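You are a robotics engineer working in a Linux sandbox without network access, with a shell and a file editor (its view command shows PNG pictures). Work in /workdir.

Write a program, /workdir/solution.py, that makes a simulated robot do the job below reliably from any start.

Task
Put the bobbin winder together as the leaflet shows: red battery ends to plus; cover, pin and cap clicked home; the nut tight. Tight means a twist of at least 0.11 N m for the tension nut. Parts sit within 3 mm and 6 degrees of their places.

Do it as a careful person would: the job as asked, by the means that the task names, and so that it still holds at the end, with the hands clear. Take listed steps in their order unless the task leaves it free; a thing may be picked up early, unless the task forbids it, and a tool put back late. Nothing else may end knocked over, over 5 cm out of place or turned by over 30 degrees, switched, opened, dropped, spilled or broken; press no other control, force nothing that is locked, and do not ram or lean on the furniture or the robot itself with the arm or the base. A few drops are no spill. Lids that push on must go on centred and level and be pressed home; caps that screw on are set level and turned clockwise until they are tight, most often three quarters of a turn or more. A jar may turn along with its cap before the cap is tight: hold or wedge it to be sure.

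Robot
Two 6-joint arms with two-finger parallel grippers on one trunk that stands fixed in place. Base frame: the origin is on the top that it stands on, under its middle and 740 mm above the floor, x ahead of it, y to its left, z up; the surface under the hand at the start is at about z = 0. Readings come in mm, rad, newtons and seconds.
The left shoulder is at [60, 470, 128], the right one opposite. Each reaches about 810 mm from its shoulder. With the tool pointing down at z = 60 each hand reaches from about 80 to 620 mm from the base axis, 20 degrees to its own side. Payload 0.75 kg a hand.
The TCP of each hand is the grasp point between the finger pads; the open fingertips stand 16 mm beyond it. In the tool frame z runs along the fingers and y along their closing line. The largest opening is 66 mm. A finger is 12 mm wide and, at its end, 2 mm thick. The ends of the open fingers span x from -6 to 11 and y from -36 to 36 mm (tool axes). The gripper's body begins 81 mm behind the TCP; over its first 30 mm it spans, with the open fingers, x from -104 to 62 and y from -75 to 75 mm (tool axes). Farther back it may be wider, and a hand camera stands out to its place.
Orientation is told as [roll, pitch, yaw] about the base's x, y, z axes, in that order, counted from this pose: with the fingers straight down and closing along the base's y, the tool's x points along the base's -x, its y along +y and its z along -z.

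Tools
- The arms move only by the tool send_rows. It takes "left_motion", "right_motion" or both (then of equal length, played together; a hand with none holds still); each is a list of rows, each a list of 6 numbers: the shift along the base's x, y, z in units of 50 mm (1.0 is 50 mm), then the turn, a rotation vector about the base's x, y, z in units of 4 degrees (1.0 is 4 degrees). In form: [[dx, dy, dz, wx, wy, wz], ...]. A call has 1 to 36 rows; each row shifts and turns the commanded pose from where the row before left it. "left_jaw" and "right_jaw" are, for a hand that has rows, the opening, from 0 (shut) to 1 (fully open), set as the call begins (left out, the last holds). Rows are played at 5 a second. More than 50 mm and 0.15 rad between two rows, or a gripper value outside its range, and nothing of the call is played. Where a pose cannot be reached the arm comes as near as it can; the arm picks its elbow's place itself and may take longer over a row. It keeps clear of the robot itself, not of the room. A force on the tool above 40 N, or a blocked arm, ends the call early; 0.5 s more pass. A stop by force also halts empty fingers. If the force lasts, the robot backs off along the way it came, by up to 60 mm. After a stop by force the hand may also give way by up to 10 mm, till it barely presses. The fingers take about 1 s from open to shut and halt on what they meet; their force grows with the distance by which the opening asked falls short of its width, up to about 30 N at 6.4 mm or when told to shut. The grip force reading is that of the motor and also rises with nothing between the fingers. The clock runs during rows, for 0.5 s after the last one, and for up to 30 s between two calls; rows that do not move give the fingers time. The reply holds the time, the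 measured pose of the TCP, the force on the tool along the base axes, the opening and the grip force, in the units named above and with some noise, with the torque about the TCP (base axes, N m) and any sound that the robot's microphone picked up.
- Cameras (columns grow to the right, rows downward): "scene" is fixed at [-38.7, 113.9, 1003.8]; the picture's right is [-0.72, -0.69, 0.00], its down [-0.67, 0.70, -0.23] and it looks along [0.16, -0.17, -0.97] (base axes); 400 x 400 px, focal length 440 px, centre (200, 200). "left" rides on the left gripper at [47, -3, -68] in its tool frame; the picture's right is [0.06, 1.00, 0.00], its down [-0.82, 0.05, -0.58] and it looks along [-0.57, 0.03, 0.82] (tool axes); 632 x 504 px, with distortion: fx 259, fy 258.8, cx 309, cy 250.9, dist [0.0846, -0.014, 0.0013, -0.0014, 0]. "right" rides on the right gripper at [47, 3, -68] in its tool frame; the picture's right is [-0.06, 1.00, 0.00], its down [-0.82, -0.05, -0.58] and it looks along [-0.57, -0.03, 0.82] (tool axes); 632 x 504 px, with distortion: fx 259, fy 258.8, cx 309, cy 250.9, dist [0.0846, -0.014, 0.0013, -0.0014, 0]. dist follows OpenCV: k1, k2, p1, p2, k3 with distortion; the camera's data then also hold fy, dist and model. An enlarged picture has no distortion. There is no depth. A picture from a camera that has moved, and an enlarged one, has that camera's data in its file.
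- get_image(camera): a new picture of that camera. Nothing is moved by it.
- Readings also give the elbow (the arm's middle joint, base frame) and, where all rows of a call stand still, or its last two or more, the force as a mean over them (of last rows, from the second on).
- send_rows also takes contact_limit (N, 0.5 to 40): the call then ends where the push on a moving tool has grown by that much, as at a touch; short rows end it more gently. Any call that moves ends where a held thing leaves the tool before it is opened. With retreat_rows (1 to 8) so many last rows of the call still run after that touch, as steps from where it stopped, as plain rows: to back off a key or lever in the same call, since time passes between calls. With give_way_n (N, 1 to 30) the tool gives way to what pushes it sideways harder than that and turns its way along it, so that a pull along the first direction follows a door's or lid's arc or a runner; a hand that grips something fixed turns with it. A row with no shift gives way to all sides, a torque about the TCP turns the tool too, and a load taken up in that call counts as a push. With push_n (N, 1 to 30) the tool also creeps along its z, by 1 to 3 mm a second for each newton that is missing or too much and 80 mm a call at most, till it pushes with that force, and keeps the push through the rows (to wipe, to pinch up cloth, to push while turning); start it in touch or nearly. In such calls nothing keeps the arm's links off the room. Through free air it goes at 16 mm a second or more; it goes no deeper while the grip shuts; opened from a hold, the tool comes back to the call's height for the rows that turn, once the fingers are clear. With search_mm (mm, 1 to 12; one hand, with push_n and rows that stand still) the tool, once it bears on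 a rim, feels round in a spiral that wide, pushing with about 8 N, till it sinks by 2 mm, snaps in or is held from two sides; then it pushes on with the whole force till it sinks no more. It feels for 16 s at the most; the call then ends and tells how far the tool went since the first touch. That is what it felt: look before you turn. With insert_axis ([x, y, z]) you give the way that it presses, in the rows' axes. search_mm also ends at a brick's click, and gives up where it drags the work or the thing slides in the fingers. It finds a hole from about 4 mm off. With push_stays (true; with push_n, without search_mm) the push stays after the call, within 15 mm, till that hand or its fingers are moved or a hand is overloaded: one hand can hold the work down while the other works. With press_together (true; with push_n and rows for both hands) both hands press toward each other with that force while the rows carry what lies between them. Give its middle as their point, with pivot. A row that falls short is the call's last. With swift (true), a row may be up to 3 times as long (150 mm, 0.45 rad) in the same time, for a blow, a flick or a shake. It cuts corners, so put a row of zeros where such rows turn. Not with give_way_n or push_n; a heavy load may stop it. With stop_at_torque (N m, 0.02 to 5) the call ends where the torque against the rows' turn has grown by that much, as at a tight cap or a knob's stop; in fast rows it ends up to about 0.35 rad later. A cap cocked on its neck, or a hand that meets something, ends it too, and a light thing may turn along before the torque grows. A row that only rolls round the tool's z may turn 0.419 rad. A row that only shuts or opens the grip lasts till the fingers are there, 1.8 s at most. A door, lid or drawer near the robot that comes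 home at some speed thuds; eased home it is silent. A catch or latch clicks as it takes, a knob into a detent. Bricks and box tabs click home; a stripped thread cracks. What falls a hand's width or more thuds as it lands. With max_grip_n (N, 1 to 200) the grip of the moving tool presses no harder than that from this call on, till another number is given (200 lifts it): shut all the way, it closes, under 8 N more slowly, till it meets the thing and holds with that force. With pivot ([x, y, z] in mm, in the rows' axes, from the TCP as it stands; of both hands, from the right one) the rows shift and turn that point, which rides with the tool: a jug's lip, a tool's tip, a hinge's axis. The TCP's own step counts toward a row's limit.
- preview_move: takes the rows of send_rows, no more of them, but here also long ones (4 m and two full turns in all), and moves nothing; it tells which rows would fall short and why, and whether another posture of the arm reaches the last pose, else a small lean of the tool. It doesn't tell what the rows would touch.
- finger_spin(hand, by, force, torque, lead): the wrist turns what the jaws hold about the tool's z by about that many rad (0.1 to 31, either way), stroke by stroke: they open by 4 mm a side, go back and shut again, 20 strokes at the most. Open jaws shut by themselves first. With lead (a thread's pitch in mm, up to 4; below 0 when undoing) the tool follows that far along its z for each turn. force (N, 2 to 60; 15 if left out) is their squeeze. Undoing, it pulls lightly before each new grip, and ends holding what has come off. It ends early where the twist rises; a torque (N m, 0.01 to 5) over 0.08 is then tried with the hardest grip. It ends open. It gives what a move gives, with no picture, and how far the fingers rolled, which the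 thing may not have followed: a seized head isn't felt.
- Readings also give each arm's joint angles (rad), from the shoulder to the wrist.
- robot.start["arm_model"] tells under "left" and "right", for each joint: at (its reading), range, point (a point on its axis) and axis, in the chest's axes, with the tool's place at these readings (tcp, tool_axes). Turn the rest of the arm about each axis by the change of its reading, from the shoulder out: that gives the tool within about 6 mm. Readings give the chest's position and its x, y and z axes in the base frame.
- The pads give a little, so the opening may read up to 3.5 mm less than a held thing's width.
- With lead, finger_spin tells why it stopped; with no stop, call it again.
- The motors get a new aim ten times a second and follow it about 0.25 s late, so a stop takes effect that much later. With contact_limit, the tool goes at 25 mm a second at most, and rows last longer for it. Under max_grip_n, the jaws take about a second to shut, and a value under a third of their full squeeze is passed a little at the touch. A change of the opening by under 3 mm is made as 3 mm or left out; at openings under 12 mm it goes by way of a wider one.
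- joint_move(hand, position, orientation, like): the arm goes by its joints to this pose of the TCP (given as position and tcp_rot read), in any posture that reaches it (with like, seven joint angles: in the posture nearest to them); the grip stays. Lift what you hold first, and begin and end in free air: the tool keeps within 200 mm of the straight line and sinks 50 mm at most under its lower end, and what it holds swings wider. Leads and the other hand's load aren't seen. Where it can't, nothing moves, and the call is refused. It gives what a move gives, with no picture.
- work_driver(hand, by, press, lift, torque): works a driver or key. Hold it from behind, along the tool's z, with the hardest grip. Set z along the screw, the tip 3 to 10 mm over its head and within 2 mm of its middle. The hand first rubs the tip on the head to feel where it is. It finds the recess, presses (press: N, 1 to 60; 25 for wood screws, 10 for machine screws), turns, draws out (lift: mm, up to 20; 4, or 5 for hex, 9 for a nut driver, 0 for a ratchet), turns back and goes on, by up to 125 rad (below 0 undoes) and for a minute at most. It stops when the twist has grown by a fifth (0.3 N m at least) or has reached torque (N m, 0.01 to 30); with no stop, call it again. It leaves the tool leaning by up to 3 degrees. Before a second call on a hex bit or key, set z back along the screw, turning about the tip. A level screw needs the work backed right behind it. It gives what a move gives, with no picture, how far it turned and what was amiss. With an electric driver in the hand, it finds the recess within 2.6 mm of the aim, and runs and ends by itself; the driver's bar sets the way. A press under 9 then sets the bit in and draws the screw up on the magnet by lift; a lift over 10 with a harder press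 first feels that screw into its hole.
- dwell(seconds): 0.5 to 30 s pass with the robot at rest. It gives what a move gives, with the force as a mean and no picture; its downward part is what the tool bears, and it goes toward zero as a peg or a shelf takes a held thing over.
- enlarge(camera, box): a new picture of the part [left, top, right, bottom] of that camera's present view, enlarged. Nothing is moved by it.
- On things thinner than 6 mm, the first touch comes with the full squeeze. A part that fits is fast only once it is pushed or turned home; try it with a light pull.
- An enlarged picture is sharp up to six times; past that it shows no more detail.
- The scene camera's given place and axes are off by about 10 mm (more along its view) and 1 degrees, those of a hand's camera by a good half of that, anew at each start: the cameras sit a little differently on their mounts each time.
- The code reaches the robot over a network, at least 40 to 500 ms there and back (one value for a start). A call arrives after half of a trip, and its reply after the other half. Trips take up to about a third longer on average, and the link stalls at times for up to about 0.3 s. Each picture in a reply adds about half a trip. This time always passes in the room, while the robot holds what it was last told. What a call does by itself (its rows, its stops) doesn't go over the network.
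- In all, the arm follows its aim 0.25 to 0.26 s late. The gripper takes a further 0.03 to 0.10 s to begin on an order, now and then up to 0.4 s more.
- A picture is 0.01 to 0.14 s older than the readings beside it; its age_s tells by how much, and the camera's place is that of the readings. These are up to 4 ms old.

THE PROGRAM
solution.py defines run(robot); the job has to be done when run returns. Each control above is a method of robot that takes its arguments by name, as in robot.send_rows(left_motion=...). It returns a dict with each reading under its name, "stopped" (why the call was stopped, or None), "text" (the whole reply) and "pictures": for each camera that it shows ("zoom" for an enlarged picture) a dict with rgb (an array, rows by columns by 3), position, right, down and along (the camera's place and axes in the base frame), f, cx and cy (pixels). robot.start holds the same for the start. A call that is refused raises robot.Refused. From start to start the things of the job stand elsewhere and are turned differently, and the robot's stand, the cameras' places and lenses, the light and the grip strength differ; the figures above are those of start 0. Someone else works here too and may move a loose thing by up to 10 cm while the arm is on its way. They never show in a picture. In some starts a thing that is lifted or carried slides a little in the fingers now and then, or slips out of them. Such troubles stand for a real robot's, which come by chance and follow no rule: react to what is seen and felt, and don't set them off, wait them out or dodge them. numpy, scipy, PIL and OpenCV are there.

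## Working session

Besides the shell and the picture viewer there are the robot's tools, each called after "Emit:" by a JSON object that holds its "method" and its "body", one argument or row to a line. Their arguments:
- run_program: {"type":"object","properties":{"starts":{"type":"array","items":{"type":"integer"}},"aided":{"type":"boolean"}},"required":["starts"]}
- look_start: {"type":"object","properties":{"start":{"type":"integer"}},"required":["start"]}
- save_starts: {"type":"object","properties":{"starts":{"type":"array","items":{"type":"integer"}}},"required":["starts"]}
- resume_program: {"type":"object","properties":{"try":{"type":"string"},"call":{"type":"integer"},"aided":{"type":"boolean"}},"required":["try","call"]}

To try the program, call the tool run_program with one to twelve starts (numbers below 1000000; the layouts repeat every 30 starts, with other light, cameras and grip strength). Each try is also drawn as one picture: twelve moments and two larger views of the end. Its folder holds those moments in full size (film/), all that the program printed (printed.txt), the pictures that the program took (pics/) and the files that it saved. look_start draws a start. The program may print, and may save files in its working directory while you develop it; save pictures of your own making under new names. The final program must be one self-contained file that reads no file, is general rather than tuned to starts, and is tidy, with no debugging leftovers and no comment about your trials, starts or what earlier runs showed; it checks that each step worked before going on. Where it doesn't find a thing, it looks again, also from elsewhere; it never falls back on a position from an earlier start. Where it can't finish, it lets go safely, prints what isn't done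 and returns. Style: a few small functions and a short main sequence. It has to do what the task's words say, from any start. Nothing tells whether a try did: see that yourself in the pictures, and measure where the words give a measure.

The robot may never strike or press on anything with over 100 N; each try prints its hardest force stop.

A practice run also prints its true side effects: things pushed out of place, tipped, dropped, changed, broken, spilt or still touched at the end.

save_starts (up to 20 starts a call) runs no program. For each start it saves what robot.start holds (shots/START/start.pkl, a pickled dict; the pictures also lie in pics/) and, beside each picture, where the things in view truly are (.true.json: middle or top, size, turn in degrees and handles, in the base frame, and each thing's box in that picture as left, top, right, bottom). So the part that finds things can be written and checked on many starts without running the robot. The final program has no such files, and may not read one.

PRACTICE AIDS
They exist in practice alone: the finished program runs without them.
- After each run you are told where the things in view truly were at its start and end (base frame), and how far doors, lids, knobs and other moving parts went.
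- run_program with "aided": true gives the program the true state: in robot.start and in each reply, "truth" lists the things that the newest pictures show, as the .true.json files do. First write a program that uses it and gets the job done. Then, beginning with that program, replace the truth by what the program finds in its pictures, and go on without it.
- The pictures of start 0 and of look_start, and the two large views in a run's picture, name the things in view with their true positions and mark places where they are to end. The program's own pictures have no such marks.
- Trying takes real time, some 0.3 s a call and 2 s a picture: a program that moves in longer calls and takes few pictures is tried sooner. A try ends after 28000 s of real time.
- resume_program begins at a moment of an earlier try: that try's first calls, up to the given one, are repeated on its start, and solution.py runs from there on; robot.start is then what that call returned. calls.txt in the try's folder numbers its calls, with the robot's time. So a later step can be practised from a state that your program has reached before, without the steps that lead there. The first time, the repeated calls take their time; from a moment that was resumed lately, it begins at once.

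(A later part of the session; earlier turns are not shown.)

View /tmp/m.png

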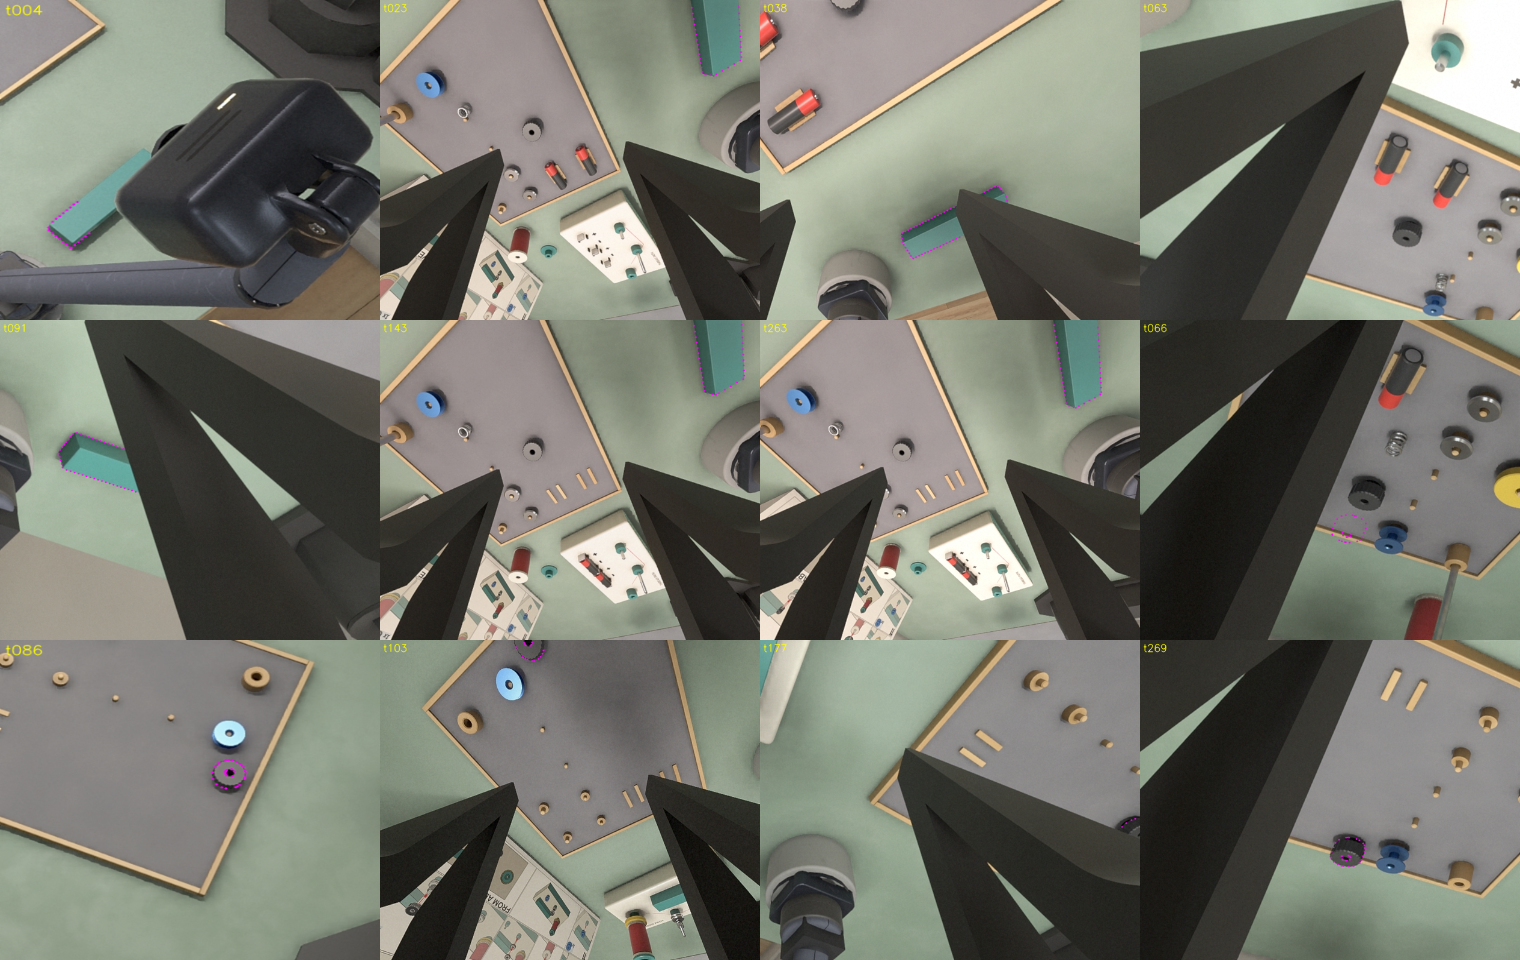

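```bash
cd /workdir && wc -l src/*.py && cat src/10_geometry.py src/20_things.py src/30_vision.py
```

```text
  141 src/10_geometry.py
   98 src/20_things.py
  212 src/30_vision.py
  205 src/40_arm.py
  124 src/50_bench.py
  305 src/60_look.py
  174 src/70_plan.py
  265 src/80_handle.py
   81 src/90_main.py
  146 src/dev_common.py
    8 src/dev_full.py
   20 src/dev_t1.py
   13 src/dev_t2.py
   14 src/dev_t3.py
   18 src/dev_t4.py
 1824 total
"""Puts the bobbin winder together.

The left arm does the fitting; the right arm passes it the parts that lie out of its reach.
Things are found and measured by fitting the outlines of convex models to the hand cameras'
pictures. Lengths are in mm and angles in rad, and poses are 4 x 4 matrices in the base frame.
"""
import itertools
from collections import namedtuple
from contextlib import suppress
from functools import cached_property, lru_cache

import cv2
import numpy as np
from numpy.linalg import inv, norm
from scipy.optimize import least_squares
from scipy.spatial import ConvexHull
from scipy.spatial.transform import Rotation

DEG = np.pi / 180


class Setback(Exception):
    """A step did not work out."""


# ---------------------------------------------------------------- geometry

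def shift(x=0, y=0, z=0):
    pose = np.eye(4)
    pose[:3, 3] = x, y, z
    return pose


def turn(x=0, y=0, z=0):
    pose = np.eye(4)
    pose[:3, :3] = cv2.Rodrigues(np.array([x, y, z], float))[0]
    return pose


def twist(six):
    """The pose made of a shift and a rotation vector."""
    return shift(*six[:3]) @ turn(*six[3:])


def change(start, end):
    """The shift and the rotation vector that lead from one pose to another."""
    spin = Rotation.from_matrix(end[:3, :3] @ start[:3, :3].T).as_rotvec()
    return np.r_[end[:3, 3] - start[:3, 3], spin]


def apply(pose, points):
    return np.asarray(points) @ pose[:3, :3].T + pose[:3, 3]


def yaw_of(pose):
    return np.arctan2(pose[1, 0], pose[0, 0])


def unit(vectors):
    return vectors / (norm(vectors, axis=-1, keepdims=True) + 1e-12)


def distance(points, point):
    ways = points - point
    return np.sqrt(np.einsum("ij,ij->i", ways, ways))


def grid(*axes):
    return np.stack(np.meshgrid(*axes, indexing="ij"), -1).reshape(-1, len(axes))


def span(reach, step):
    return np.arange(-(reach // step), reach // step + 1) * step


def square(reach, step):
    return grid(span(reach, step), span(reach, step), [0.0])


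def levelled(pose, height=0):
    return shift(*pose[:2, 3], height) @ turn(z=yaw_of(pose))


class Piece:
    """A convex piece of one colour; with no colour it only hides things and stands in the way."""

    def __init__(self, colour, corners):
        self.colour, self.corners = colour, np.array(corners, float)
        hull = ConvexHull(self.corners)
        self.planes, self.triangles = hull.equations, hull.simplices
        self.walls = np.unique(hull.equations.round(6), axis=0)
        self.middle = self.corners.mean(0)
        self.radius = norm(self.corners - self.middle, axis=1).max()
        face, k = np.nonzero(hull.neighbors > np.arange(len(hull.simplices))[:, None])
        self.edge_faces = np.c_[face, hull.neighbors[face, k]]
        self.edge_ends = np.c_[hull.simplices[face, (k + 1) % 3], hull.simplices[face, (k + 2) % 3]]

    def moved(self, pose):
        return Piece(self.colour, apply(pose, self.corners))

    def gap(self, points):
        return (points @ self.walls[:, :3].T + self.walls[:, 3]).max(1)

    def hit(self, eye, points):
        """Where the rays from eye (0) to points (1) enter the piece; infinite where they miss."""
        entry, rays = np.full(len(points), np.inf), points - eye
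        near = norm(np.cross(rays, self.middle - eye), axis=1) < self.radius * norm(rays, axis=1)
        if near.any():
            slope = rays[near] @ self.walls[:, :3].T + 1e-12
            cross = -(self.walls[:, :3] @ eye + self.walls[:, 3]) / slope
            first = np.where(slope < 0, cross, 0).max(1)
            entry[near] = np.where(first < np.where(slope > 0, cross, np.inf).min(1), first, np.inf)
        return entry

    @cached_property
    def cloud(self):
        """Points spread over the surface."""
        step, points = np.clip(self.radius / 18, 2, 9), []
        for a, b, c in self.corners[self.triangles]:
            n = int(max(norm(a - b), norm(b - c), norm(c - a)) / step * 1.5) + 2
            u = grid(*[np.linspace(0, 1, n)] * 2)
            points.append(a + u[u.sum(1) < 1.001] @ np.array([b - a, c - a]))
        points = np.vstack(points)
        return points[np.unique(np.round(points / step), axis=0, return_index=True)[1]]


def lathe(colour, profile, x=0, y=0):
    """A round piece with a profile of (radius, height) points."""
    around = np.arange(32) * np.pi / 16
    return Piece(colour, [(x + r * np.cos(a), y + r * np.sin(a), z) for r, z in profile for a in around])


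def drum(colour, radius, bottom, top, x=0, y=0, bevel=0):
    profile = [(radius - bevel, bottom), (radius, bottom + bevel), (radius, top - bevel), (radius - bevel, top)]
    return lathe(colour, sorted(set(profile)), x, y)


def box(colour, middle, size, bevel=0):
    rounding = unit(grid(*[(0, 1)] * 3)[1:])
    return Piece(colour, [np.add(middle, side * (np.divide(size, 2) - bevel + bevel * way))
                          for side in grid(*[(-1, 1)] * 3) for way in rounding])


# ---------------------------------------------------------------- the things and their places

DECK, TRAY_FLOOR = 36, 8
SOCKET, STUD, SPINDLE = (-80, 10), (-5, -34), (75, -34)
# The posts that parts are threaded on: the radius, the bevel, and how far the top may be off its place.
POSTS = {SOCKET: (3.7, 1.4, 5.3), STUD: (3, 1, 3), SPINDLE: (3, 1.2, 3)}
DOWN = turn(y=np.pi)


def bore(radius, z, colour="black"):
    return drum(colour, radius, z, z + 0.02)


def body_model():
    model = [box("white", (0, 0, DECK / 2), (240, 140, DECK), 4),
             drum("teal", 11, DECK, 50, *SOCKET), drum("teal", 10, DECK, 46, *STUD), drum("teal", 9, DECK, 46, *SPINDLE),
             lathe("metal", [(3, 46), (3, 82.5), (2, 84)], *STUD), lathe("metal", [(3, 46), (3, 60.5), (2, 62)], *SPINDLE)]
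    model += [box("black", (40 + x, 36 + y, DECK + 3.5), (5.8, 2.9, 7)) for x in (-47, -8.8, 8.8, 47) for y in (-9.15, 9.15)]
    model += [box("metal", (40 + x, 36, DECK + 6), (4, 14, 12)) for x in (-55.8, 0, 55.8)]
    for x in (0, -55.8):
        model += [box("black", (x + 54.6, 16.1, DECK), (8.1, 3.5, 0.1)),
                  box("black", (x + 80.7, 13.8, DECK), (7.8, 2.7, 0.1)), box("black", (x + 80.7, 13.8, DECK), (2.7, 7.8, 0.1))]
    return model


def tray_model():
    model = [box(None, (0, 0, 3.95), (279, 259, 7.9)), drum("wood", 10.5, TRAY_FLOOR, 25, 100, 90)]
    for side in (-1, 1):
        model += [box("wood", (0, side * 128, 10), (280, 4, 4)), box("wood", (0, side * 130, 4), (280, 0.1, 8)),
                  box("wood", (side * 138, 0, 10), (4, 260, 4)), box("wood", (side * 140, 0, 4), (0.1, 260, 8))]
        model += [box("wood", (-90, y + side * 9, 9.5), (30, 4.8, 3)) for y in (-35, -90)]
    model += [drum("wood", 2.5, TRAY_FLOOR, 14, x, 25) for x in (0, 50)]
    model += [drum(None, 8, TRAY_FLOOR, 14, x, y) for x, y in ((-100, 90), (-35, 90), (-100, 25), (-50, 25), (100, 25))]
    return model + [drum(None, 3, 14, 22, x, y) for x, y in ((-100, 90), (-35, 90), (-100, 25), (-50, 25), (100, 25))]


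def leaflet_model():
    sheet = [(x, y + back, z) for x in (-210, 210) for y, z in ((-96, 0), (52, 265)) for back in (0, 2)]
    return [Piece("white", sheet), Piece(None, [(x, y, z) for x in (-190, 190) for y, z in ((-85, 0), (94, 0), (45, 235))])]


class Thing:
    """Something on the table. Its frame has the origin in the middle of its underside.

    A part is gripped across its width at the height bite, the fingertips going depth beyond that.
    """

    def __init__(self, name, model, width=0, bite=0, depth=0, symmetry="round", squeeze=25):
        self.name, self.model, self.symmetry = name, model, symmetry
        self.width, self.bite, self.depth, self.squeeze = width, bite, depth, squeeze
        self.corners = np.vstack([piece.corners for piece in model])
        self.height = self.corners[:, 2].max()
        self.pose = self.seat = None
        self.missed, self.aside = [], False

    @cached_property
    def cloud(self):
        return np.vstack([piece.cloud for piece in self.model])

    def width_in(self, hold):
        """The width between the fingers; a battery may also be held by its ends."""
        return np.ptp(self.corners[:, 0]) + 1 if self.symmetry == "roll" and abs(hold[0, 1]) > 0.7 else self.width


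def make_things():
    along_x = shift(z=7) @ turn(y=np.pi / 2)
    battery = [drum("black", 7, -25, 8).moved(along_x), drum("red", 7, 8, 24).moved(along_x)]
    disc = [lathe("metal", [(11.3, 0), (12.65, 2), (11.3, 4)]), bore(11.3, 4, "metal"), bore(4.1, 4.02, "metal")]
    spool = [drum("red", 17.8, 2.3, 53.7), drum("metal", 19, 0, 2.3), drum("metal", 19, 53.7, 56), bore(5.2, 56, "metal")]
    things = [
        Thing("body", body_model(), symmetry=None), Thing("tray", tray_model(), symmetry=None),
        Thing("leaflet", leaflet_model(), symmetry=None),
        Thing("first battery", battery, 14, 7, 3.5, "roll"), Thing("second battery", battery, 14, 7, 3.5, "roll"),
        Thing("cover", [box("teal", (0, 0, 9.5), (123, 28.6, 19), 0.5)], 28.6, 13, 7, "half"),
        Thing("pin", [drum("metal", 3.7, 0, 98, bevel=1.4), bore(2.3, 98, "metal")], 7.4, 80, 10),
        Thing("rest", [drum("yellow", 23, 0, 7, bevel=0.8), bore(5.3, 7, "metal")], 46, 3.5, 5),
        Thing("spool", spool, 37, 46, 10),
        Thing("cap", [drum("teal", 20, 0, 4, bevel=0.6), drum("teal", 8.7, 4, 16, bevel=0.6), bore(4.1, 16)], 17.4, 11, 5),
        Thing("first disc", disc, 25, 2, 4), Thing("second disc", disc, 25, 2, 4),
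        Thing("spring", [drum("metal", 6.2, 0, 14, bevel=0.5), bore(4.8, 14, "metal")], 12.6, 8, 5, squeeze=15),
        Thing("nut", [drum("black", 13.1, 5, 15, bevel=0.5), drum(None, 9.5, 0, 5), bore(3.9, 15, "metal")], 26.6, 10, 5),
        Thing("bobbin", [drum("blue", 12.7, 0, 1), drum(None, 6, 1, 10), drum("blue", 12.7, 10, 11), bore(3.8, 11)], 25.2, 5.5, 7)]
    return {thing.name: thing for thing in things}


TRAY_PLACES = {"first battery": (-90, -35, 8), "second battery": (-90, -90, 8), "cover": (50, -65, 8),
               "pin": (100, 90, 8), "rest": (-35, 90, 15), "cap": (-100, 90, 15), "first disc": (-100, 25, 16),
               "second disc": (-50, 25, 16), "spring": (0, 25, 8), "nut": (50, 25, 8), "bobbin": (100, 25, 14)}

# In the leaflet's order: the part's place on the body, how far above it the part meets the rim of its seat,
# and how far above it the part may stop before it is fastened or let go.
SEATS = {"first battery": ((12, 36, DECK), 12, 3), "second battery": ((68, 36, DECK), 12, 3),
         "cover": ((40, 36, DECK), 14, 3.5), "pin": ((*SOCKET, DECK), 14, 10), "rest": ((*SOCKET, 50), 84, 3.5),
         "spool": ((*SOCKET, 57), 77, 4), "cap": ((*SOCKET, 113), 21, 4), "first disc": ((*STUD, 46), 38, 3.5),
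         "second disc": ((*STUD, 50), 34, 12), "spring": ((*STUD, 54), 30, 4), "nut": ((*STUD, 68), 16, 9),
         "bobbin": ((*SPINDLE, 46), 16, 3.5)}


# ---------------------------------------------------------------- fitting models to pictures

# Weights on log red, green and blue that tell a colour from what lies behind it; metal may be lighter or darker.
TINTS = {"teal": (-1, 0.5, 0.5), "yellow": (0.5, 0.5, -1), "red": (1, -0.5, -0.5), "blue": (-1, 0, 1),
         "wood": (1, 0, -1), "grey": (0.7, -1.4, 0.7), "black": (-0.2, -0.2, -0.2), "white": (0.6, 0, 0), "metal": (0, 0, 0)}


class View:
    """A picture with its lens; eye is the camera's pose, and screens are the (model, pose) that may hide things."""

    def __init__(self, picture):
        self.rgb = cv2.GaussianBlur(np.asarray(picture["rgb"], np.float32), (0, 0), 0.6)
        self.size = np.array(self.rgb.shape[1::-1])
        self.focal = np.array([picture["f"], picture.get("fy", picture["f"])])
        self.centre = np.array([picture["cx"], picture["cy"]]) - 0.5
        self.distortion = picture.get("dist", [0] * 5)
        self.eye, self.screens = np.eye(4), []

    def project(self, points):
        local = (points - self.eye[:3, 3]) @ self.eye[:3, :3]
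        x, y = np.moveaxis(np.clip(local[..., :2] / np.maximum(local[..., 2:], 1e-3), -1.6, 1.6), -1, 0)
        k1, k2, p1, p2, k3 = self.distortion
        r = x * x + y * y
        radial = 1 + r * (k1 + r * (k2 + r * k3))
        bent = [x * radial + 2 * p1 * x * y + p2 * (r + 2 * x * x), y * radial + 2 * p2 * x * y + p1 * (r + 2 * y * y)]
        return np.stack(bent, -1) * self.focal + self.centre

    def inside(self, pixels):
        return ((pixels > 3) & (pixels < self.size - 4)).all(-1)

    def sample(self, pixels):
        return cv2.remap(self.rgb, pixels.astype(np.float32), None, cv2.INTER_LINEAR, borderMode=cv2.BORDER_REPLICATE)

    def scale(self, point):
        """Pixels to the mm at that point."""
        return self.focal[0] / norm(point - self.eye[:3, 3])

    def shows(self, points):
        shown = self.inside(self.project(points))
        for model, pose in self.screens:
            back = inv(pose)
            eye, local = apply(back, self.eye[:3, 3]), apply(back, points)
            for piece in model:
                shown &= piece.hit(eye, local) > 1 - 0.7 / norm(local - eye, axis=1)
        return shown


def silhouette(piece, eye, step):
    """Points along the outline of a piece, step rad apart as seen from eye, with their outward normals."""
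    facing = piece.planes[:, :3] @ eye + piece.planes[:, 3] > 0
    rim = facing[piece.edge_faces[:, 0]] != facing[piece.edge_faces[:, 1]]
    if not rim.any():
        return np.zeros((0, 3)), np.zeros((0, 3))
    a, b = piece.corners[piece.edge_ends[rim].T]
    normals = np.cross(unit(a - eye), unit(b - eye))
    along = np.r_[0, np.cumsum(norm(normals, axis=1))]
    normals = unit(normals) * np.sign(((a - piece.middle) * normals).sum(1))[:, None]
    count = int(np.clip(along[-1] / step, 10, 300))
    at = (np.arange(count) + 0.5) / count * along[-1]
    k = np.searchsorted(along, at) - 1
    return a[k] + (b - a)[k] * ((at - along[k]) / np.diff(along)[k])[:, None], normals[k]


def outline(view, model, pose, step=4):
    """Rows of point, normal (both in the model's frame) and tint along those outlines that the model leaves open."""
    eye, rows = apply(inv(pose), view.eye[:3, 3]), []
    for index, piece in enumerate(model):
        if piece.colour:
            points, normals = silhouette(piece, eye, step / view.focal[0])
            rows.append(np.c_[points, normals, np.tile([*TINTS[piece.colour], index], (len(points), 1))])
    rows = np.vstack(rows)
    beside, colours = rows[:, :3] + 0.3 * rows[:, 3:6], np.array([piece.colour for piece in model])[rows[:, 9].astype(int)]
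    # A white wall seen at a grazing angle mirrors the table, so its foot does not show.
    shown = (colours != "white") | (rows[:, 2] > 6) | (np.abs(rows[:, 5]) > 0.27)
    for index, piece in enumerate(model):
        limit = np.where((colours == piece.colour) & (colours != "metal"), 1e9, 1 - 0.5 / norm(beside - eye, axis=1))
        shown &= (piece.hit(eye, beside) > limit) | (rows[:, 9] == index)
    return rows[shown, :9]


def across(view, rows, pose):
    """The outline's pixels and the outward directions there."""
    points, normals = apply(pose, rows[:, :3]), rows[:, 3:6] @ pose[:3, :3].T
    pixels = view.project(points)
    tangent = view.project(points + 0.05 * unit(np.cross(normals, points - view.eye[:3, 3]))) - pixels
    out = unit(tangent[:, ::-1] * (-1, 1))
    return pixels, out * np.sign(((view.project(points + 0.05 * normals) - pixels) * out).sum(1))[:, None]


def contrast(inner, outer, tints):
    """How well pairs of colours fit the inside and the outside of an outline."""
    step = np.log((inner + 12) / (outer + 12))
    return np.where(tints.any(-1), (step * tints).sum(-1), 0.6 * np.abs(step.mean(-1)))


def find_edges(view, model, pose, reach):
    """For points of the outline: the best edge within reach pixels, its direction and its weight."""
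    rows = outline(view, model, pose)
    rows = rows[view.shows(apply(pose, rows[:, :3] + 0.3 * rows[:, 3:6]))]
    if not len(rows):
        return None
    pixels, out = across(view, rows, pose)
    offsets = span(reach + 2, 0.5)
    colours = view.sample(pixels[:, None] + out[:, None] * offsets[:, None])
    slope, offsets = norm(colours[:, :-4] - colours[:, 4:], axis=2), offsets[3:-3]
    score = np.minimum(contrast(colours[:, 1:-5], colours[:, 5:-1], rows[:, None, 6:]), 0.25)
    score *= (slope[:, 1:-1] >= slope[:, :-2]) & (slope[:, 1:-1] > slope[:, 2:])
    score *= np.exp(-0.5 * (offsets / reach) ** 2)
    k, best = np.arange(len(rows)), score.argmax(1)
    a, b, c = (slope[k, best + i] for i in range(3))
    found = offsets[best] + np.clip(0.25 * (a - c) / np.minimum(a - 2 * b + c, -1e-6), -0.5, 0.5)
    return rows[:, :3], pixels + out * found[:, None], out, np.clip((score[k, best] - 0.02) / 0.08, 0, 1)


def fit(views, model, guess, doubt, reaches=(10, 6, 4, 2, 2)):
    """Pulls the model onto the edges; doubt is how far guess may be off along and about the model's axes.

    Returns the pose, the share of the outline that lies on edges, and the fit's information matrix.
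    """
    move, prior = np.zeros(6), np.diag(np.array(doubt, float) ** -2)
    for reach in reaches:
        found = [(view, *edges) for view in views if (edges := find_edges(view, model, guess @ twist(move), reach))]
        if sum(len(edges[1]) for edges in found) < 8:
            return guess, 0, prior

        def misses(six):
            pose = guess @ twist(six)
            return np.concatenate([((view.project(apply(pose, points)) - pixels) * out).sum(1)
                                   for view, points, pixels, out, _ in found])

        weights = np.concatenate([edges[4] for edges in found])
        for tight in 0.5 * 0.6 ** np.arange(4):
            miss = misses(move)
            slopes = np.stack([(misses(move + d) - miss) / 1e-4 for d in np.eye(6) * 1e-4], 1)
            trust = weights / (1 + (miss / (reach * tight + 0.4)) ** 2) ** 2
            information = slopes.T @ (slopes * trust[:, None]) + prior
            move = move - np.linalg.solve(information, slopes.T @ (trust * miss) + prior @ move)
    near = np.abs(misses(move)) < max(1.2, 0.42 * views[-1].scale(guess[:3, 3]))
    return guess @ twist(move), (weights * near).mean(), information


def sweep(view, model, pose, shifts, gap, count=60):
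    """Scores the model's outline, with colours taken gap mm to either side, at each shift from pose."""
    rows = outline(view, model, pose, max(2, min(12, 2 * view.scale(pose[:3, 3]))))
    rows = rows[np.linspace(0, len(rows) - 1, min(count, len(rows))).astype(int)]
    points, out = apply(pose, rows[:, :3]), across(view, rows, pose)[1] * max(1.2, gap * view.scale(pose[:3, 3]))
    pixels = view.project(points + shifts[:, None])
    score = contrast(view.sample(pixels - out), view.sample(pixels + out), rows[:, 6:])
    return (np.clip(score, -0.2, 0.25) * view.inside(pixels)).mean(1)


def candidates(view, model, poses, shifts, count, apart=8):
    """The likeliest poses among those given, each moved by any of a grid of shifts."""
    step, found = norm((shifts[1] - shifts[0])[:2]), []
    for pose in poses:
        scores = sweep(view, model, pose, shifts, 0.7 * step)
        for _ in range(max(2, count // len(poses))):
            best = scores.argmax()
            found.append((scores[best], shift(*shifts[best]) @ pose))
            scores[norm(shifts - shifts[best], axis=1) < max(apart, 3 * step)] = -1
    return [pose for _, pose in sorted(found, key=lambda pair: -pair[0])[:count]]


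def share_shown(view, model, pose):
    rows = outline(view, model, pose)
    return view.shows(apply(pose, rows[:, :3] + 0.3 * rows[:, 3:6])).mean()


def best_fit(view, model, guesses, doubt, reaches, pull=0):
    """The pose and the quality of the best fit from any of the guesses; each mm from the first guess costs pull."""
    def merit(pose, quality):
        return quality * share_shown(view, model, pose) - pull * norm((pose - guesses[0])[:3, 3])

    return max((fit([view], model, guess, doubt, reaches)[:2] for guess in guesses), key=lambda result: merit(*result))


def told_camera(picture):
    pose = shift(*picture["position"])
    pose[:3, :3] = Rotation.from_matrix(np.c_[picture["right"], picture["down"], picture["along"]]).as_matrix()
    return pose


class Camera:
    """The fixed camera, and what the hands' cameras share with it."""

    held = None

    def __init__(self, robot, name):
        self.robot, self.name = robot, name
        self.plain = View(robot.start["pictures"][name])
        self.plain.eye = told_camera(robot.start["pictures"][name])

    def shoot(self, points):
        """A new picture, enlarged around these points if there are any."""
        if points is None:
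            return self.robot.get_image(camera=self.name)["pictures"][self.name]
        pixels, size = self.plain.project(points), self.plain.size
        part = max((np.ptp(pixels, axis=0) / size).max(), self.plain.scale(points.mean(0)) / 4.5)
        half = size * np.clip(part, 1 / 6, 1) / 2
        middle = np.clip((pixels.min(0) + pixels.max(0)) / 2, half, size - half)
        corners = np.r_[middle - half, middle + half].round().astype(int).tolist()
        return self.robot.enlarge(camera=self.name, box=corners)["pictures"]["zoom"]

    def sees(self, points):
        return self.plain.inside(self.plain.project(points)).any()

    def picture(self, points=None):
        view = View(self.shoot(points))
        view.eye = self.plain.eye
        return view
```

```bash
cd /workdir && cat src/40_arm.py src/50_bench.py
```

```text
# ---------------------------------------------------------------- the arms

UPPER_ARM, FOREARM, HAND = np.array([59.55, 0, 300]), 300, 199.8
PAD_X, TIP_Z, OPEN, ROOM = 2.5, 16, 66, 9
LOWEST, HIGHEST = np.array([-60 * DEG, -1.2, 0.45, -2, 0.2, -3]), np.array([76.6 * DEG, 1.18, 2.95, 2, 2.15, 3])
SPARE = np.array([0.014, 0.05, 0.17, 0.1, 0.08, 0.1])
STIFFNESS = np.array([100, 120, 300, 45, 70, 40])
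# Joint friction: how far the command leads a sliding joint, and a lead under which it only creeps.
LAG, CREEP = np.array([2, 0, 7, 3, 3.5, 1.5]) / 1000, np.array([2.4, 0, 5, 4, 5, 4]) / 1000


def finger_model(width, colour="black", slack=0):
    tip = [(-2.6 - slack, 0.1 - slack, TIP_Z + slack), (7.6 + slack, 0.1 - slack, TIP_Z + slack),
           (-2.6 - slack, 1.6 + slack, TIP_Z + slack), (7.6 + slack, 1.6 + slack, TIP_Z + slack)]
    neck = [(-10.3 - slack, 2 - slack, -10), (12 + slack, 2 - slack, -10), (-8, 15.1 + slack, -10), (11.7 + slack, 15.1 + slack, -10)]
    root = [(-30, 3, -81), (25, 3, -81), (-25, 48, -81), (25, 48, -81)]
    return [Piece(shade, [(x, side * (width / 2 + y), z) for x, y, z in corners])
            for side in (-1, 1) for shade, corners in ((colour, tip + neck), (None, neck + root))]


@lru_cache(None)
def hand_model(width):
    return finger_model(width, None, 0.5) + [box(None, (-21, 0, -115), (166, 150, 68)), box(None, (0, 0, -195), (90, 90, 92))]


class Arm(Camera):
    """An arm with its hand and camera. Joint angles are as read; poses are true ones, by the calibration."""

    def __init__(self, robot, name):
        super().__init__(robot, name)
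        self.side = 1 if name == "left" else -1
        self.shoulder = np.array([60, 470 * self.side, 128])
        self.errors = np.zeros(12)
        self.held, self.grip, self.tries = None, None, 0
        self.heard, self.mount, eye = "", np.eye(4), self.plain.eye
        self.read(robot.start)
        self.aim = self.joints
        self.mount = self.told_mount = inv(self.pose) @ eye

    def links(self, q):
        """The poses of the elbow, the wrist and the tool."""
        elbow = shift(*self.shoulder) @ turn(z=q[0]) @ turn(y=q[1]) @ shift(*UPPER_ARM) @ turn(y=q[2])
        wrist = elbow @ shift(z=FOREARM) @ turn(z=q[3]) @ turn(y=q[4]) @ turn(z=q[5])
        return elbow, wrist, wrist @ shift(z=HAND)

    def angles(self, tool):
        x, y, z = tool[:3, 3] - HAND * tool[:3, 2] - self.shoulder
        upper, crook = norm(UPPER_ARM), np.arctan2(UPPER_ARM[0], UPPER_ARM[2])
        bend = np.arccos(np.clip((x * x + y * y + z * z - upper ** 2 - FOREARM ** 2) / (2 * upper * FOREARM), -1, 1))
        lean = np.arctan2(np.hypot(x, y), z) - np.arctan2(FOREARM * np.sin(bend), upper + FOREARM * np.cos(bend))
        w = (turn(z=np.arctan2(y, x)) @ turn(y=lean + bend)).T @ tool
        return np.array([np.arctan2(y, x), lean - crook, bend + crook, np.arctan2(w[1, 2], w[0, 2]),
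                         np.arccos(np.clip(w[2, 2], -1, 1)), np.arctan2(w[2, 1], -w[2, 0])])

    def true_pose(self, q):
        return self.links(q + self.errors[:6])[2] @ twist(self.errors[6:])

    def solve(self, pose, spare=0):
        """The joint angles for a pose; None where the arm cannot take it with a share of SPARE left over."""
        q = self.angles(pose @ inv(twist(self.errors[6:]))) - self.errors[:6]
        inward = q * (-self.side, 1, 1, 1, 1, 1)
        return q if ((LOWEST + spare * SPARE < inward) & (inward < HIGHEST - spare * SPARE)).all() else None

    def read(self, reply):
        self.reply = reply
        tool = shift(*reply[self.name + "_position"])
        tool[:3, :3] = Rotation.from_euler("xyz", reply[self.name + "_tcp_rot"]).as_matrix()
        self.joints = self.angles(tool @ DOWN)
        self.width, self.load = reply[self.name + "_width"], reply[self.name + "_force"][2]
        self.torque = -np.dot(reply[self.name + "_wrist_torque"], (tool @ DOWN)[:3, 2])
        self.plain.eye = self.pose @ self.mount
        self.heard += "".join(line for line in reply["text"].splitlines() if line.startswith("heard"))

    @property
    def pose(self):
        return self.true_pose(self.joints)

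    def friction(self, q):
        """The command's offset that bears the arm's weight, and the leads that slide and creep each joint."""
        reach = norm(self.links(q)[1][:2, 3] - self.shoulder[:2])
        band = np.eye(6)[1] * (0.0065 + 2.5e-5 * reach)
        return np.array([0, -4.7e-5 * reach, -0.0065, 0, 0.0005, 0]), LAG + band, CREEP + 0.6 * band

    def leading(self, q, motion):
        weight, lag, _ = self.friction(q)
        return q + weight + lag * np.clip(motion / 0.004, -1, 1)

    def send(self, aims, opening=None, **options):
        """Commands these joint angles, a row each."""
        rows = []
        for a, b in zip([self.aim, *aims], aims):
            step = change(self.links(a)[2], self.links(b)[2])
            count = int(max(norm(step[:3]) / 45, norm(step[3:]) / (0.41 if (a[:5] == b[:5]).all() else 0.14))) + 1
            rows += [(step / count / np.repeat([50, 4 * DEG], 3)).tolist()] * count
        if opening is not None:
            options[self.name + "_jaw"] = float(np.clip(opening / OPEN, 0, 1))
        for first in range(0, len(rows), 36):
            try:
                self.read(self.robot.send_rows(**{self.name + "_motion": rows[first:first + 36]}, **options))
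            except self.robot.Refused as refusal:
                raise Setback(f"the {self.name} arm refused a move ({refusal})") from refusal
            if self.reply["stopped"] or "short" in self.reply["text"]:
                self.aim = self.joints
                raise Setback(f"the {self.name} arm was stopped")
        self.aim = aims[-1]

    def follow(self, path, opening=None, **options):
        """Takes the joints along a path, the command leading each by its friction."""
        aims = [self.leading(q, (q - before) * len(path)) for before, q in zip([self.joints, *path], path)]
        self.send(aims + aims[-1:], opening, **options)

    def line(self, start, goal, step):
        """The joint path of a straight move, or None."""
        move = change(start, goal)
        count = int(max(norm(move[:3]) / step, norm(move[3:]) / 0.08)) + 1
        path = [self.solve(shift(*start[:3, 3] + part[:3]) @ turn(*part[3:]) @ shift(*-start[:3, 3]) @ start)
                for part in np.linspace(0, move, count + 1)[1:]]
        return None if any(q is None for q in path) else path

    def move(self, goal, step=8, opening=None, **options):
        path = self.line(self.pose, goal, step)
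        if path is None:
            raise Setback(f"the {self.name} arm cannot go straight there")
        self.follow(path, opening, **options)

    def rise(self, height):
        """Goes straight up by that much, or as far as the arm can."""
        for share in 1, 0.8, 0.6, 0.4, 0.2:
            if path := self.line(self.pose, shift(z=share * height) @ self.pose, 5):
                return self.follow(path)

    def rest(self, rows=1, opening=None, **options):
        """Holds still with no push, while the jaws move."""
        self.send([self.joints + self.friction(self.joints)[0]] * rows, opening, **options)

    def settle(self, goal, point, within=0.4):
        """Brings a point of the tool to where it is at goal, sliding joints that are far off and creeping the others."""
        target = self.solve(goal)
        for _ in range(0 if target is None else 8):
            off = change(self.pose @ shift(*point), goal @ shift(*point))
            if norm(off[:2]) < within and abs(off[2]) < 2 and norm(off[3:]) < 0.015:
                break
            miss = target - self.joints
            weight, lag, creep = self.friction(self.joints)
            lead = np.where(np.abs(miss) > 0.004, miss + lag * np.sign(miss), creep * np.clip(miss / 0.001, -1, 1))
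            self.send([self.joints + weight + lead] * 5)

    def lower(self, goal, point, stops, free=np.inf, force=7):
        """Goes down toward goal, pausing at the heights in stops, till something bears the hand; tells if it did.

        Above the height free it steers so that a point of the tool comes straight down.
        """
        height, steer, idle = change(goal, self.pose)[2], np.zeros(2), self.load
        for stop, limit in np.broadcast(stops, force):
            if stop > min(height, change(goal, self.pose)[2]) - 0.5:
                continue
            path = self.line(shift(*steer, height) @ goal, shift(*steer, stop) @ goal, 2.01)
            if path is None:
                raise Setback(f"the {self.name} arm cannot go straight down there")
            motion = self.angles(shift(z=stop - 12) @ goal) - self.angles(shift(z=stop) @ goal)
            self.send([self.leading(q, motion) for q in path])
            height, off = stop, change(goal @ shift(*point), self.pose @ shift(*point))
            if stop > free:
                steer, idle = np.clip(steer - 0.7 * off[:2], -2.5, 2.5), self.load
            elif self.load - idle > limit:
                return True
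        return False

    def press(self, goal, point, force):
        """Pushes straight down above goal, ever harder up to force or till a catch is heard."""
        for push in np.arange(7, force + 1, 3):
            if self.heard or self.load > force + 2:
                break
            level = shift(z=change(goal, self.pose)[2] - 0.5) @ goal
            q = self.angles(level @ inv(twist(self.errors[6:]))) - self.errors[:6]
            sink = [(apply(self.true_pose(q) - self.true_pose(q + d), point))[2] / 0.1 for d in np.eye(6) * 1e-4]
            aim = self.leading(q, self.angles(shift(z=-12) @ level) - self.angles(level)) + push * np.array(sink) / STIFFNESS
            self.send(list(np.linspace(self.aim, aim, 4)[1:]) + [aim])

    def roll(self, angle, pace=0.4, **options):
        """Turns the last joint alone to that angle, by pace a row; tells if it got there."""
        count = int(abs(angle - self.aim[5]) / pace) + 1
        try:
            self.send([np.r_[self.aim[:5], a] for a in np.linspace(self.aim[5], angle, count + 1)[1:]], **options)
        except Setback:
            return False
        return True

    def anchor(self):
        """The robot's commanded pose drifts from the one reckoned here; a joint move sets it anew."""
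        tool = self.links(self.aim)[2]
        with suppress(self.robot.Refused):
            self.read(self.robot.joint_move(
                hand=self.name, position=tool[:3, 3].tolist(), like=self.reply[self.name + "_joint angles"],
                orientation=Rotation.from_matrix((tool @ DOWN)[:3, :3]).as_euler("xyz").tolist()))

    def picture(self, points=None):
        picture = self.shoot(points)
        view = View(picture)
        self.joints = view.joints = self.angles(told_camera(picture) @ inv(self.told_mount))
        view.eye = self.pose @ self.mount
        view.screens = [(hand_model(round(self.width))[:4], self.pose)]
        return view


# ---------------------------------------------------------------- what stands where, and ways around it

RIGHT_WALL = -545
# The robot's trunk with its leaning mast and its head, and the arms' feet.
FRAME = [drum(None, 50, 0, 70), drum(None, 42, 70, 135), box(None, (-120, 0, 642), (84, 106, 76)),
         Piece(None, np.r_[drum(None, 26, 100, 101).corners, drum(None, 26, 630, 631, -172).corners]),
         drum(None, 85, 0, 200, 60, -470), drum(None, 85, 0, 200, 60, 470)]


class Bench:
    """The two arms and what is known of the things."""

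    def __init__(self, robot):
        self.scene, self.left, self.right = Camera(robot, "scene"), Arm(robot, "left"), Arm(robot, "right")
        self.arms, self.things = (self.left, self.right), make_things()
        self.body, self.tray, self.leaflet = (self.things[name] for name in ("body", "tray", "leaflet"))
        self.parts = [self.things[name] for name in SEATS]
        self.sightings = []
        self.random, self.variety, self.shaken = np.random.default_rng(0), 0, False

    def standing(self, *but):
        """The things whose place is known and that are in no hand."""
        return [t for t in self.things.values()
                if t.pose is not None and t not in (self.left.held, self.right.held, *but)]

    def loose(self):
        """The parts that are neither fitted nor in a hand."""
        return [part for part in self.parts if part.seat is None and part not in (self.left.held, self.right.held)]

    def cloud(self, *but):
        return np.vstack([piece.cloud for piece in FRAME] + [apply(t.pose, t.cloud) for t in self.standing(*but)])

    def floor(self, points):
        """The height of the flat surface under each point."""
        height = np.zeros(len(points))
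        for thing, half, level in (self.tray, (140, 130), TRAY_FLOOR), (self.body, (120, 70), DECK):
            if thing.pose is not None:
                height[(np.abs(apply(inv(thing.pose), points)[:, :2]) < half).all(1)] = level
        return height

    def put(self, thing, pose):
        """Notes a thing's new pose; the fitted parts go with the body."""
        thing.pose = pose
        for part in self.parts:
            if part.seat is not None and thing is self.body:
                part.pose = None if pose is None else pose @ part.seat

    def lose(self, thing, why):
        """Notes that the thing is not where it was taken to be, and returns the setback to raise."""
        thing.missed.append(thing.pose)
        self.put(thing, None)
        return Setback(f"the {thing.name} {why}")

    def clearance(self, arm, tool, cloud, opening=None):
        """The least gap between the room and the hand with what it holds; given an opening, for the bare hand at work."""
        elbow = arm.links(arm.angles(tool))[0]
        shapes = [(hand_model(round(opening or arm.width)), tool)]
        shapes += [(arm.held.model, tool @ arm.grip)] if arm.held and not opening else []
        back_wall = 590 if self.leaflet.pose is None else self.leaflet.pose[0, 3] + 105
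        gap = min(30, 3 * (elbow[1, 3] - RIGHT_WALL - 50))
        for model, pose in shapes:
            local = apply(inv(pose), cloud[distance(cloud, pose[:3, 3]) < 260])
            for piece in model:
                corners, near = apply(pose, piece.corners), local[distance(local, piece.middle) < piece.radius + 30]
                above_table = corners[piece.corners[:, 2] < (0 if opening else np.inf), 2].min()
                gap = min(gap, above_table, back_wall - corners[:, 0].max(), corners[:, 1].min() - RIGHT_WALL,
                          piece.gap(near).min() if len(near) else 30)
        return gap


def raised(arm, q, height):
    """Joint angles with the hand about so much higher."""
    lifted = arm.solve(shift(z=height) @ arm.true_pose(q))
    return q - np.eye(6)[1] * height / 450 if lifted is None else lifted


def route(bench, arm, goal):
    """A clear joint path from where the arm is to the joint angles goal."""
    cloud, start = bench.cloud(), arm.joints
    rooms = [(tool[:3, 3], min(bench.clearance(arm, tool, cloud), 20) - 4) for tool in map(arm.true_pose, (start, goal))]

    def clear(q):
        tool = arm.true_pose(q)
        return bench.clearance(arm, tool, cloud) > min(18, *[room + 0.15 * norm(tool[:3, 3] - end) for end, room in rooms])

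    def path_by(stops):
        path = []
        for a, b in zip([start, *stops], [*stops, goal]):
            count = int(max(np.abs((b - a) / (0.06, 0.06, 0.07, 0.1, 0.1, 0.12))) + 1)
            path += list(np.linspace(a, b, count + 1)[1:])
        return path if all(clear(q) for q in path[1::2] + path[::2]) else None

    for up, down in (0, 0), (40, 40), (90, 40), (40, 90), (90, 90), (150, 90), (90, 150), (150, 150):
        if path := path_by([raised(arm, q, height) for q, height in ((start, up), (goal, down)) if height]):
            return path
    for _ in range(400):
        heading, reach, height, yaw = bench.random.uniform((0.2, 280, 160, -2), (1.3, 480, 300, 2))
        over = arm.solve(shift(*arm.shoulder[:2], height) @ turn(z=-arm.side * heading) @ shift(reach) @ turn(z=yaw) @ DOWN)
        first, last = (arm.solve(shift(*bench.random.uniform((-110, -80, 20), (30, 80, 130))) @ arm.true_pose(q))
                       for q in (start, goal))
        if path := path_by([q for q in (first, over, last) if q is not None and bench.random.random() < 0.8]):
            return path
    raise Setback(f"no clear way for the {arm.name} arm")


def travel(bench, arm, pose, opening=None):
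    goal = arm.solve(pose)
    if goal is None:
        raise Setback(f"out of the {arm.name} arm's reach")
    arm.follow(route(bench, arm, goal), opening)
    arm.anchor()


def park(bench, arm):
    pose = shift(330, 400 * arm.side, 210) @ turn(z=-0.3 * arm.side) @ DOWN
    if norm(arm.pose[:3, 3] - pose[:3, 3]) > 40:
        travel(bench, arm, pose)


def park_both(bench):
    for arm in bench.arms:
        park(bench, arm)
```

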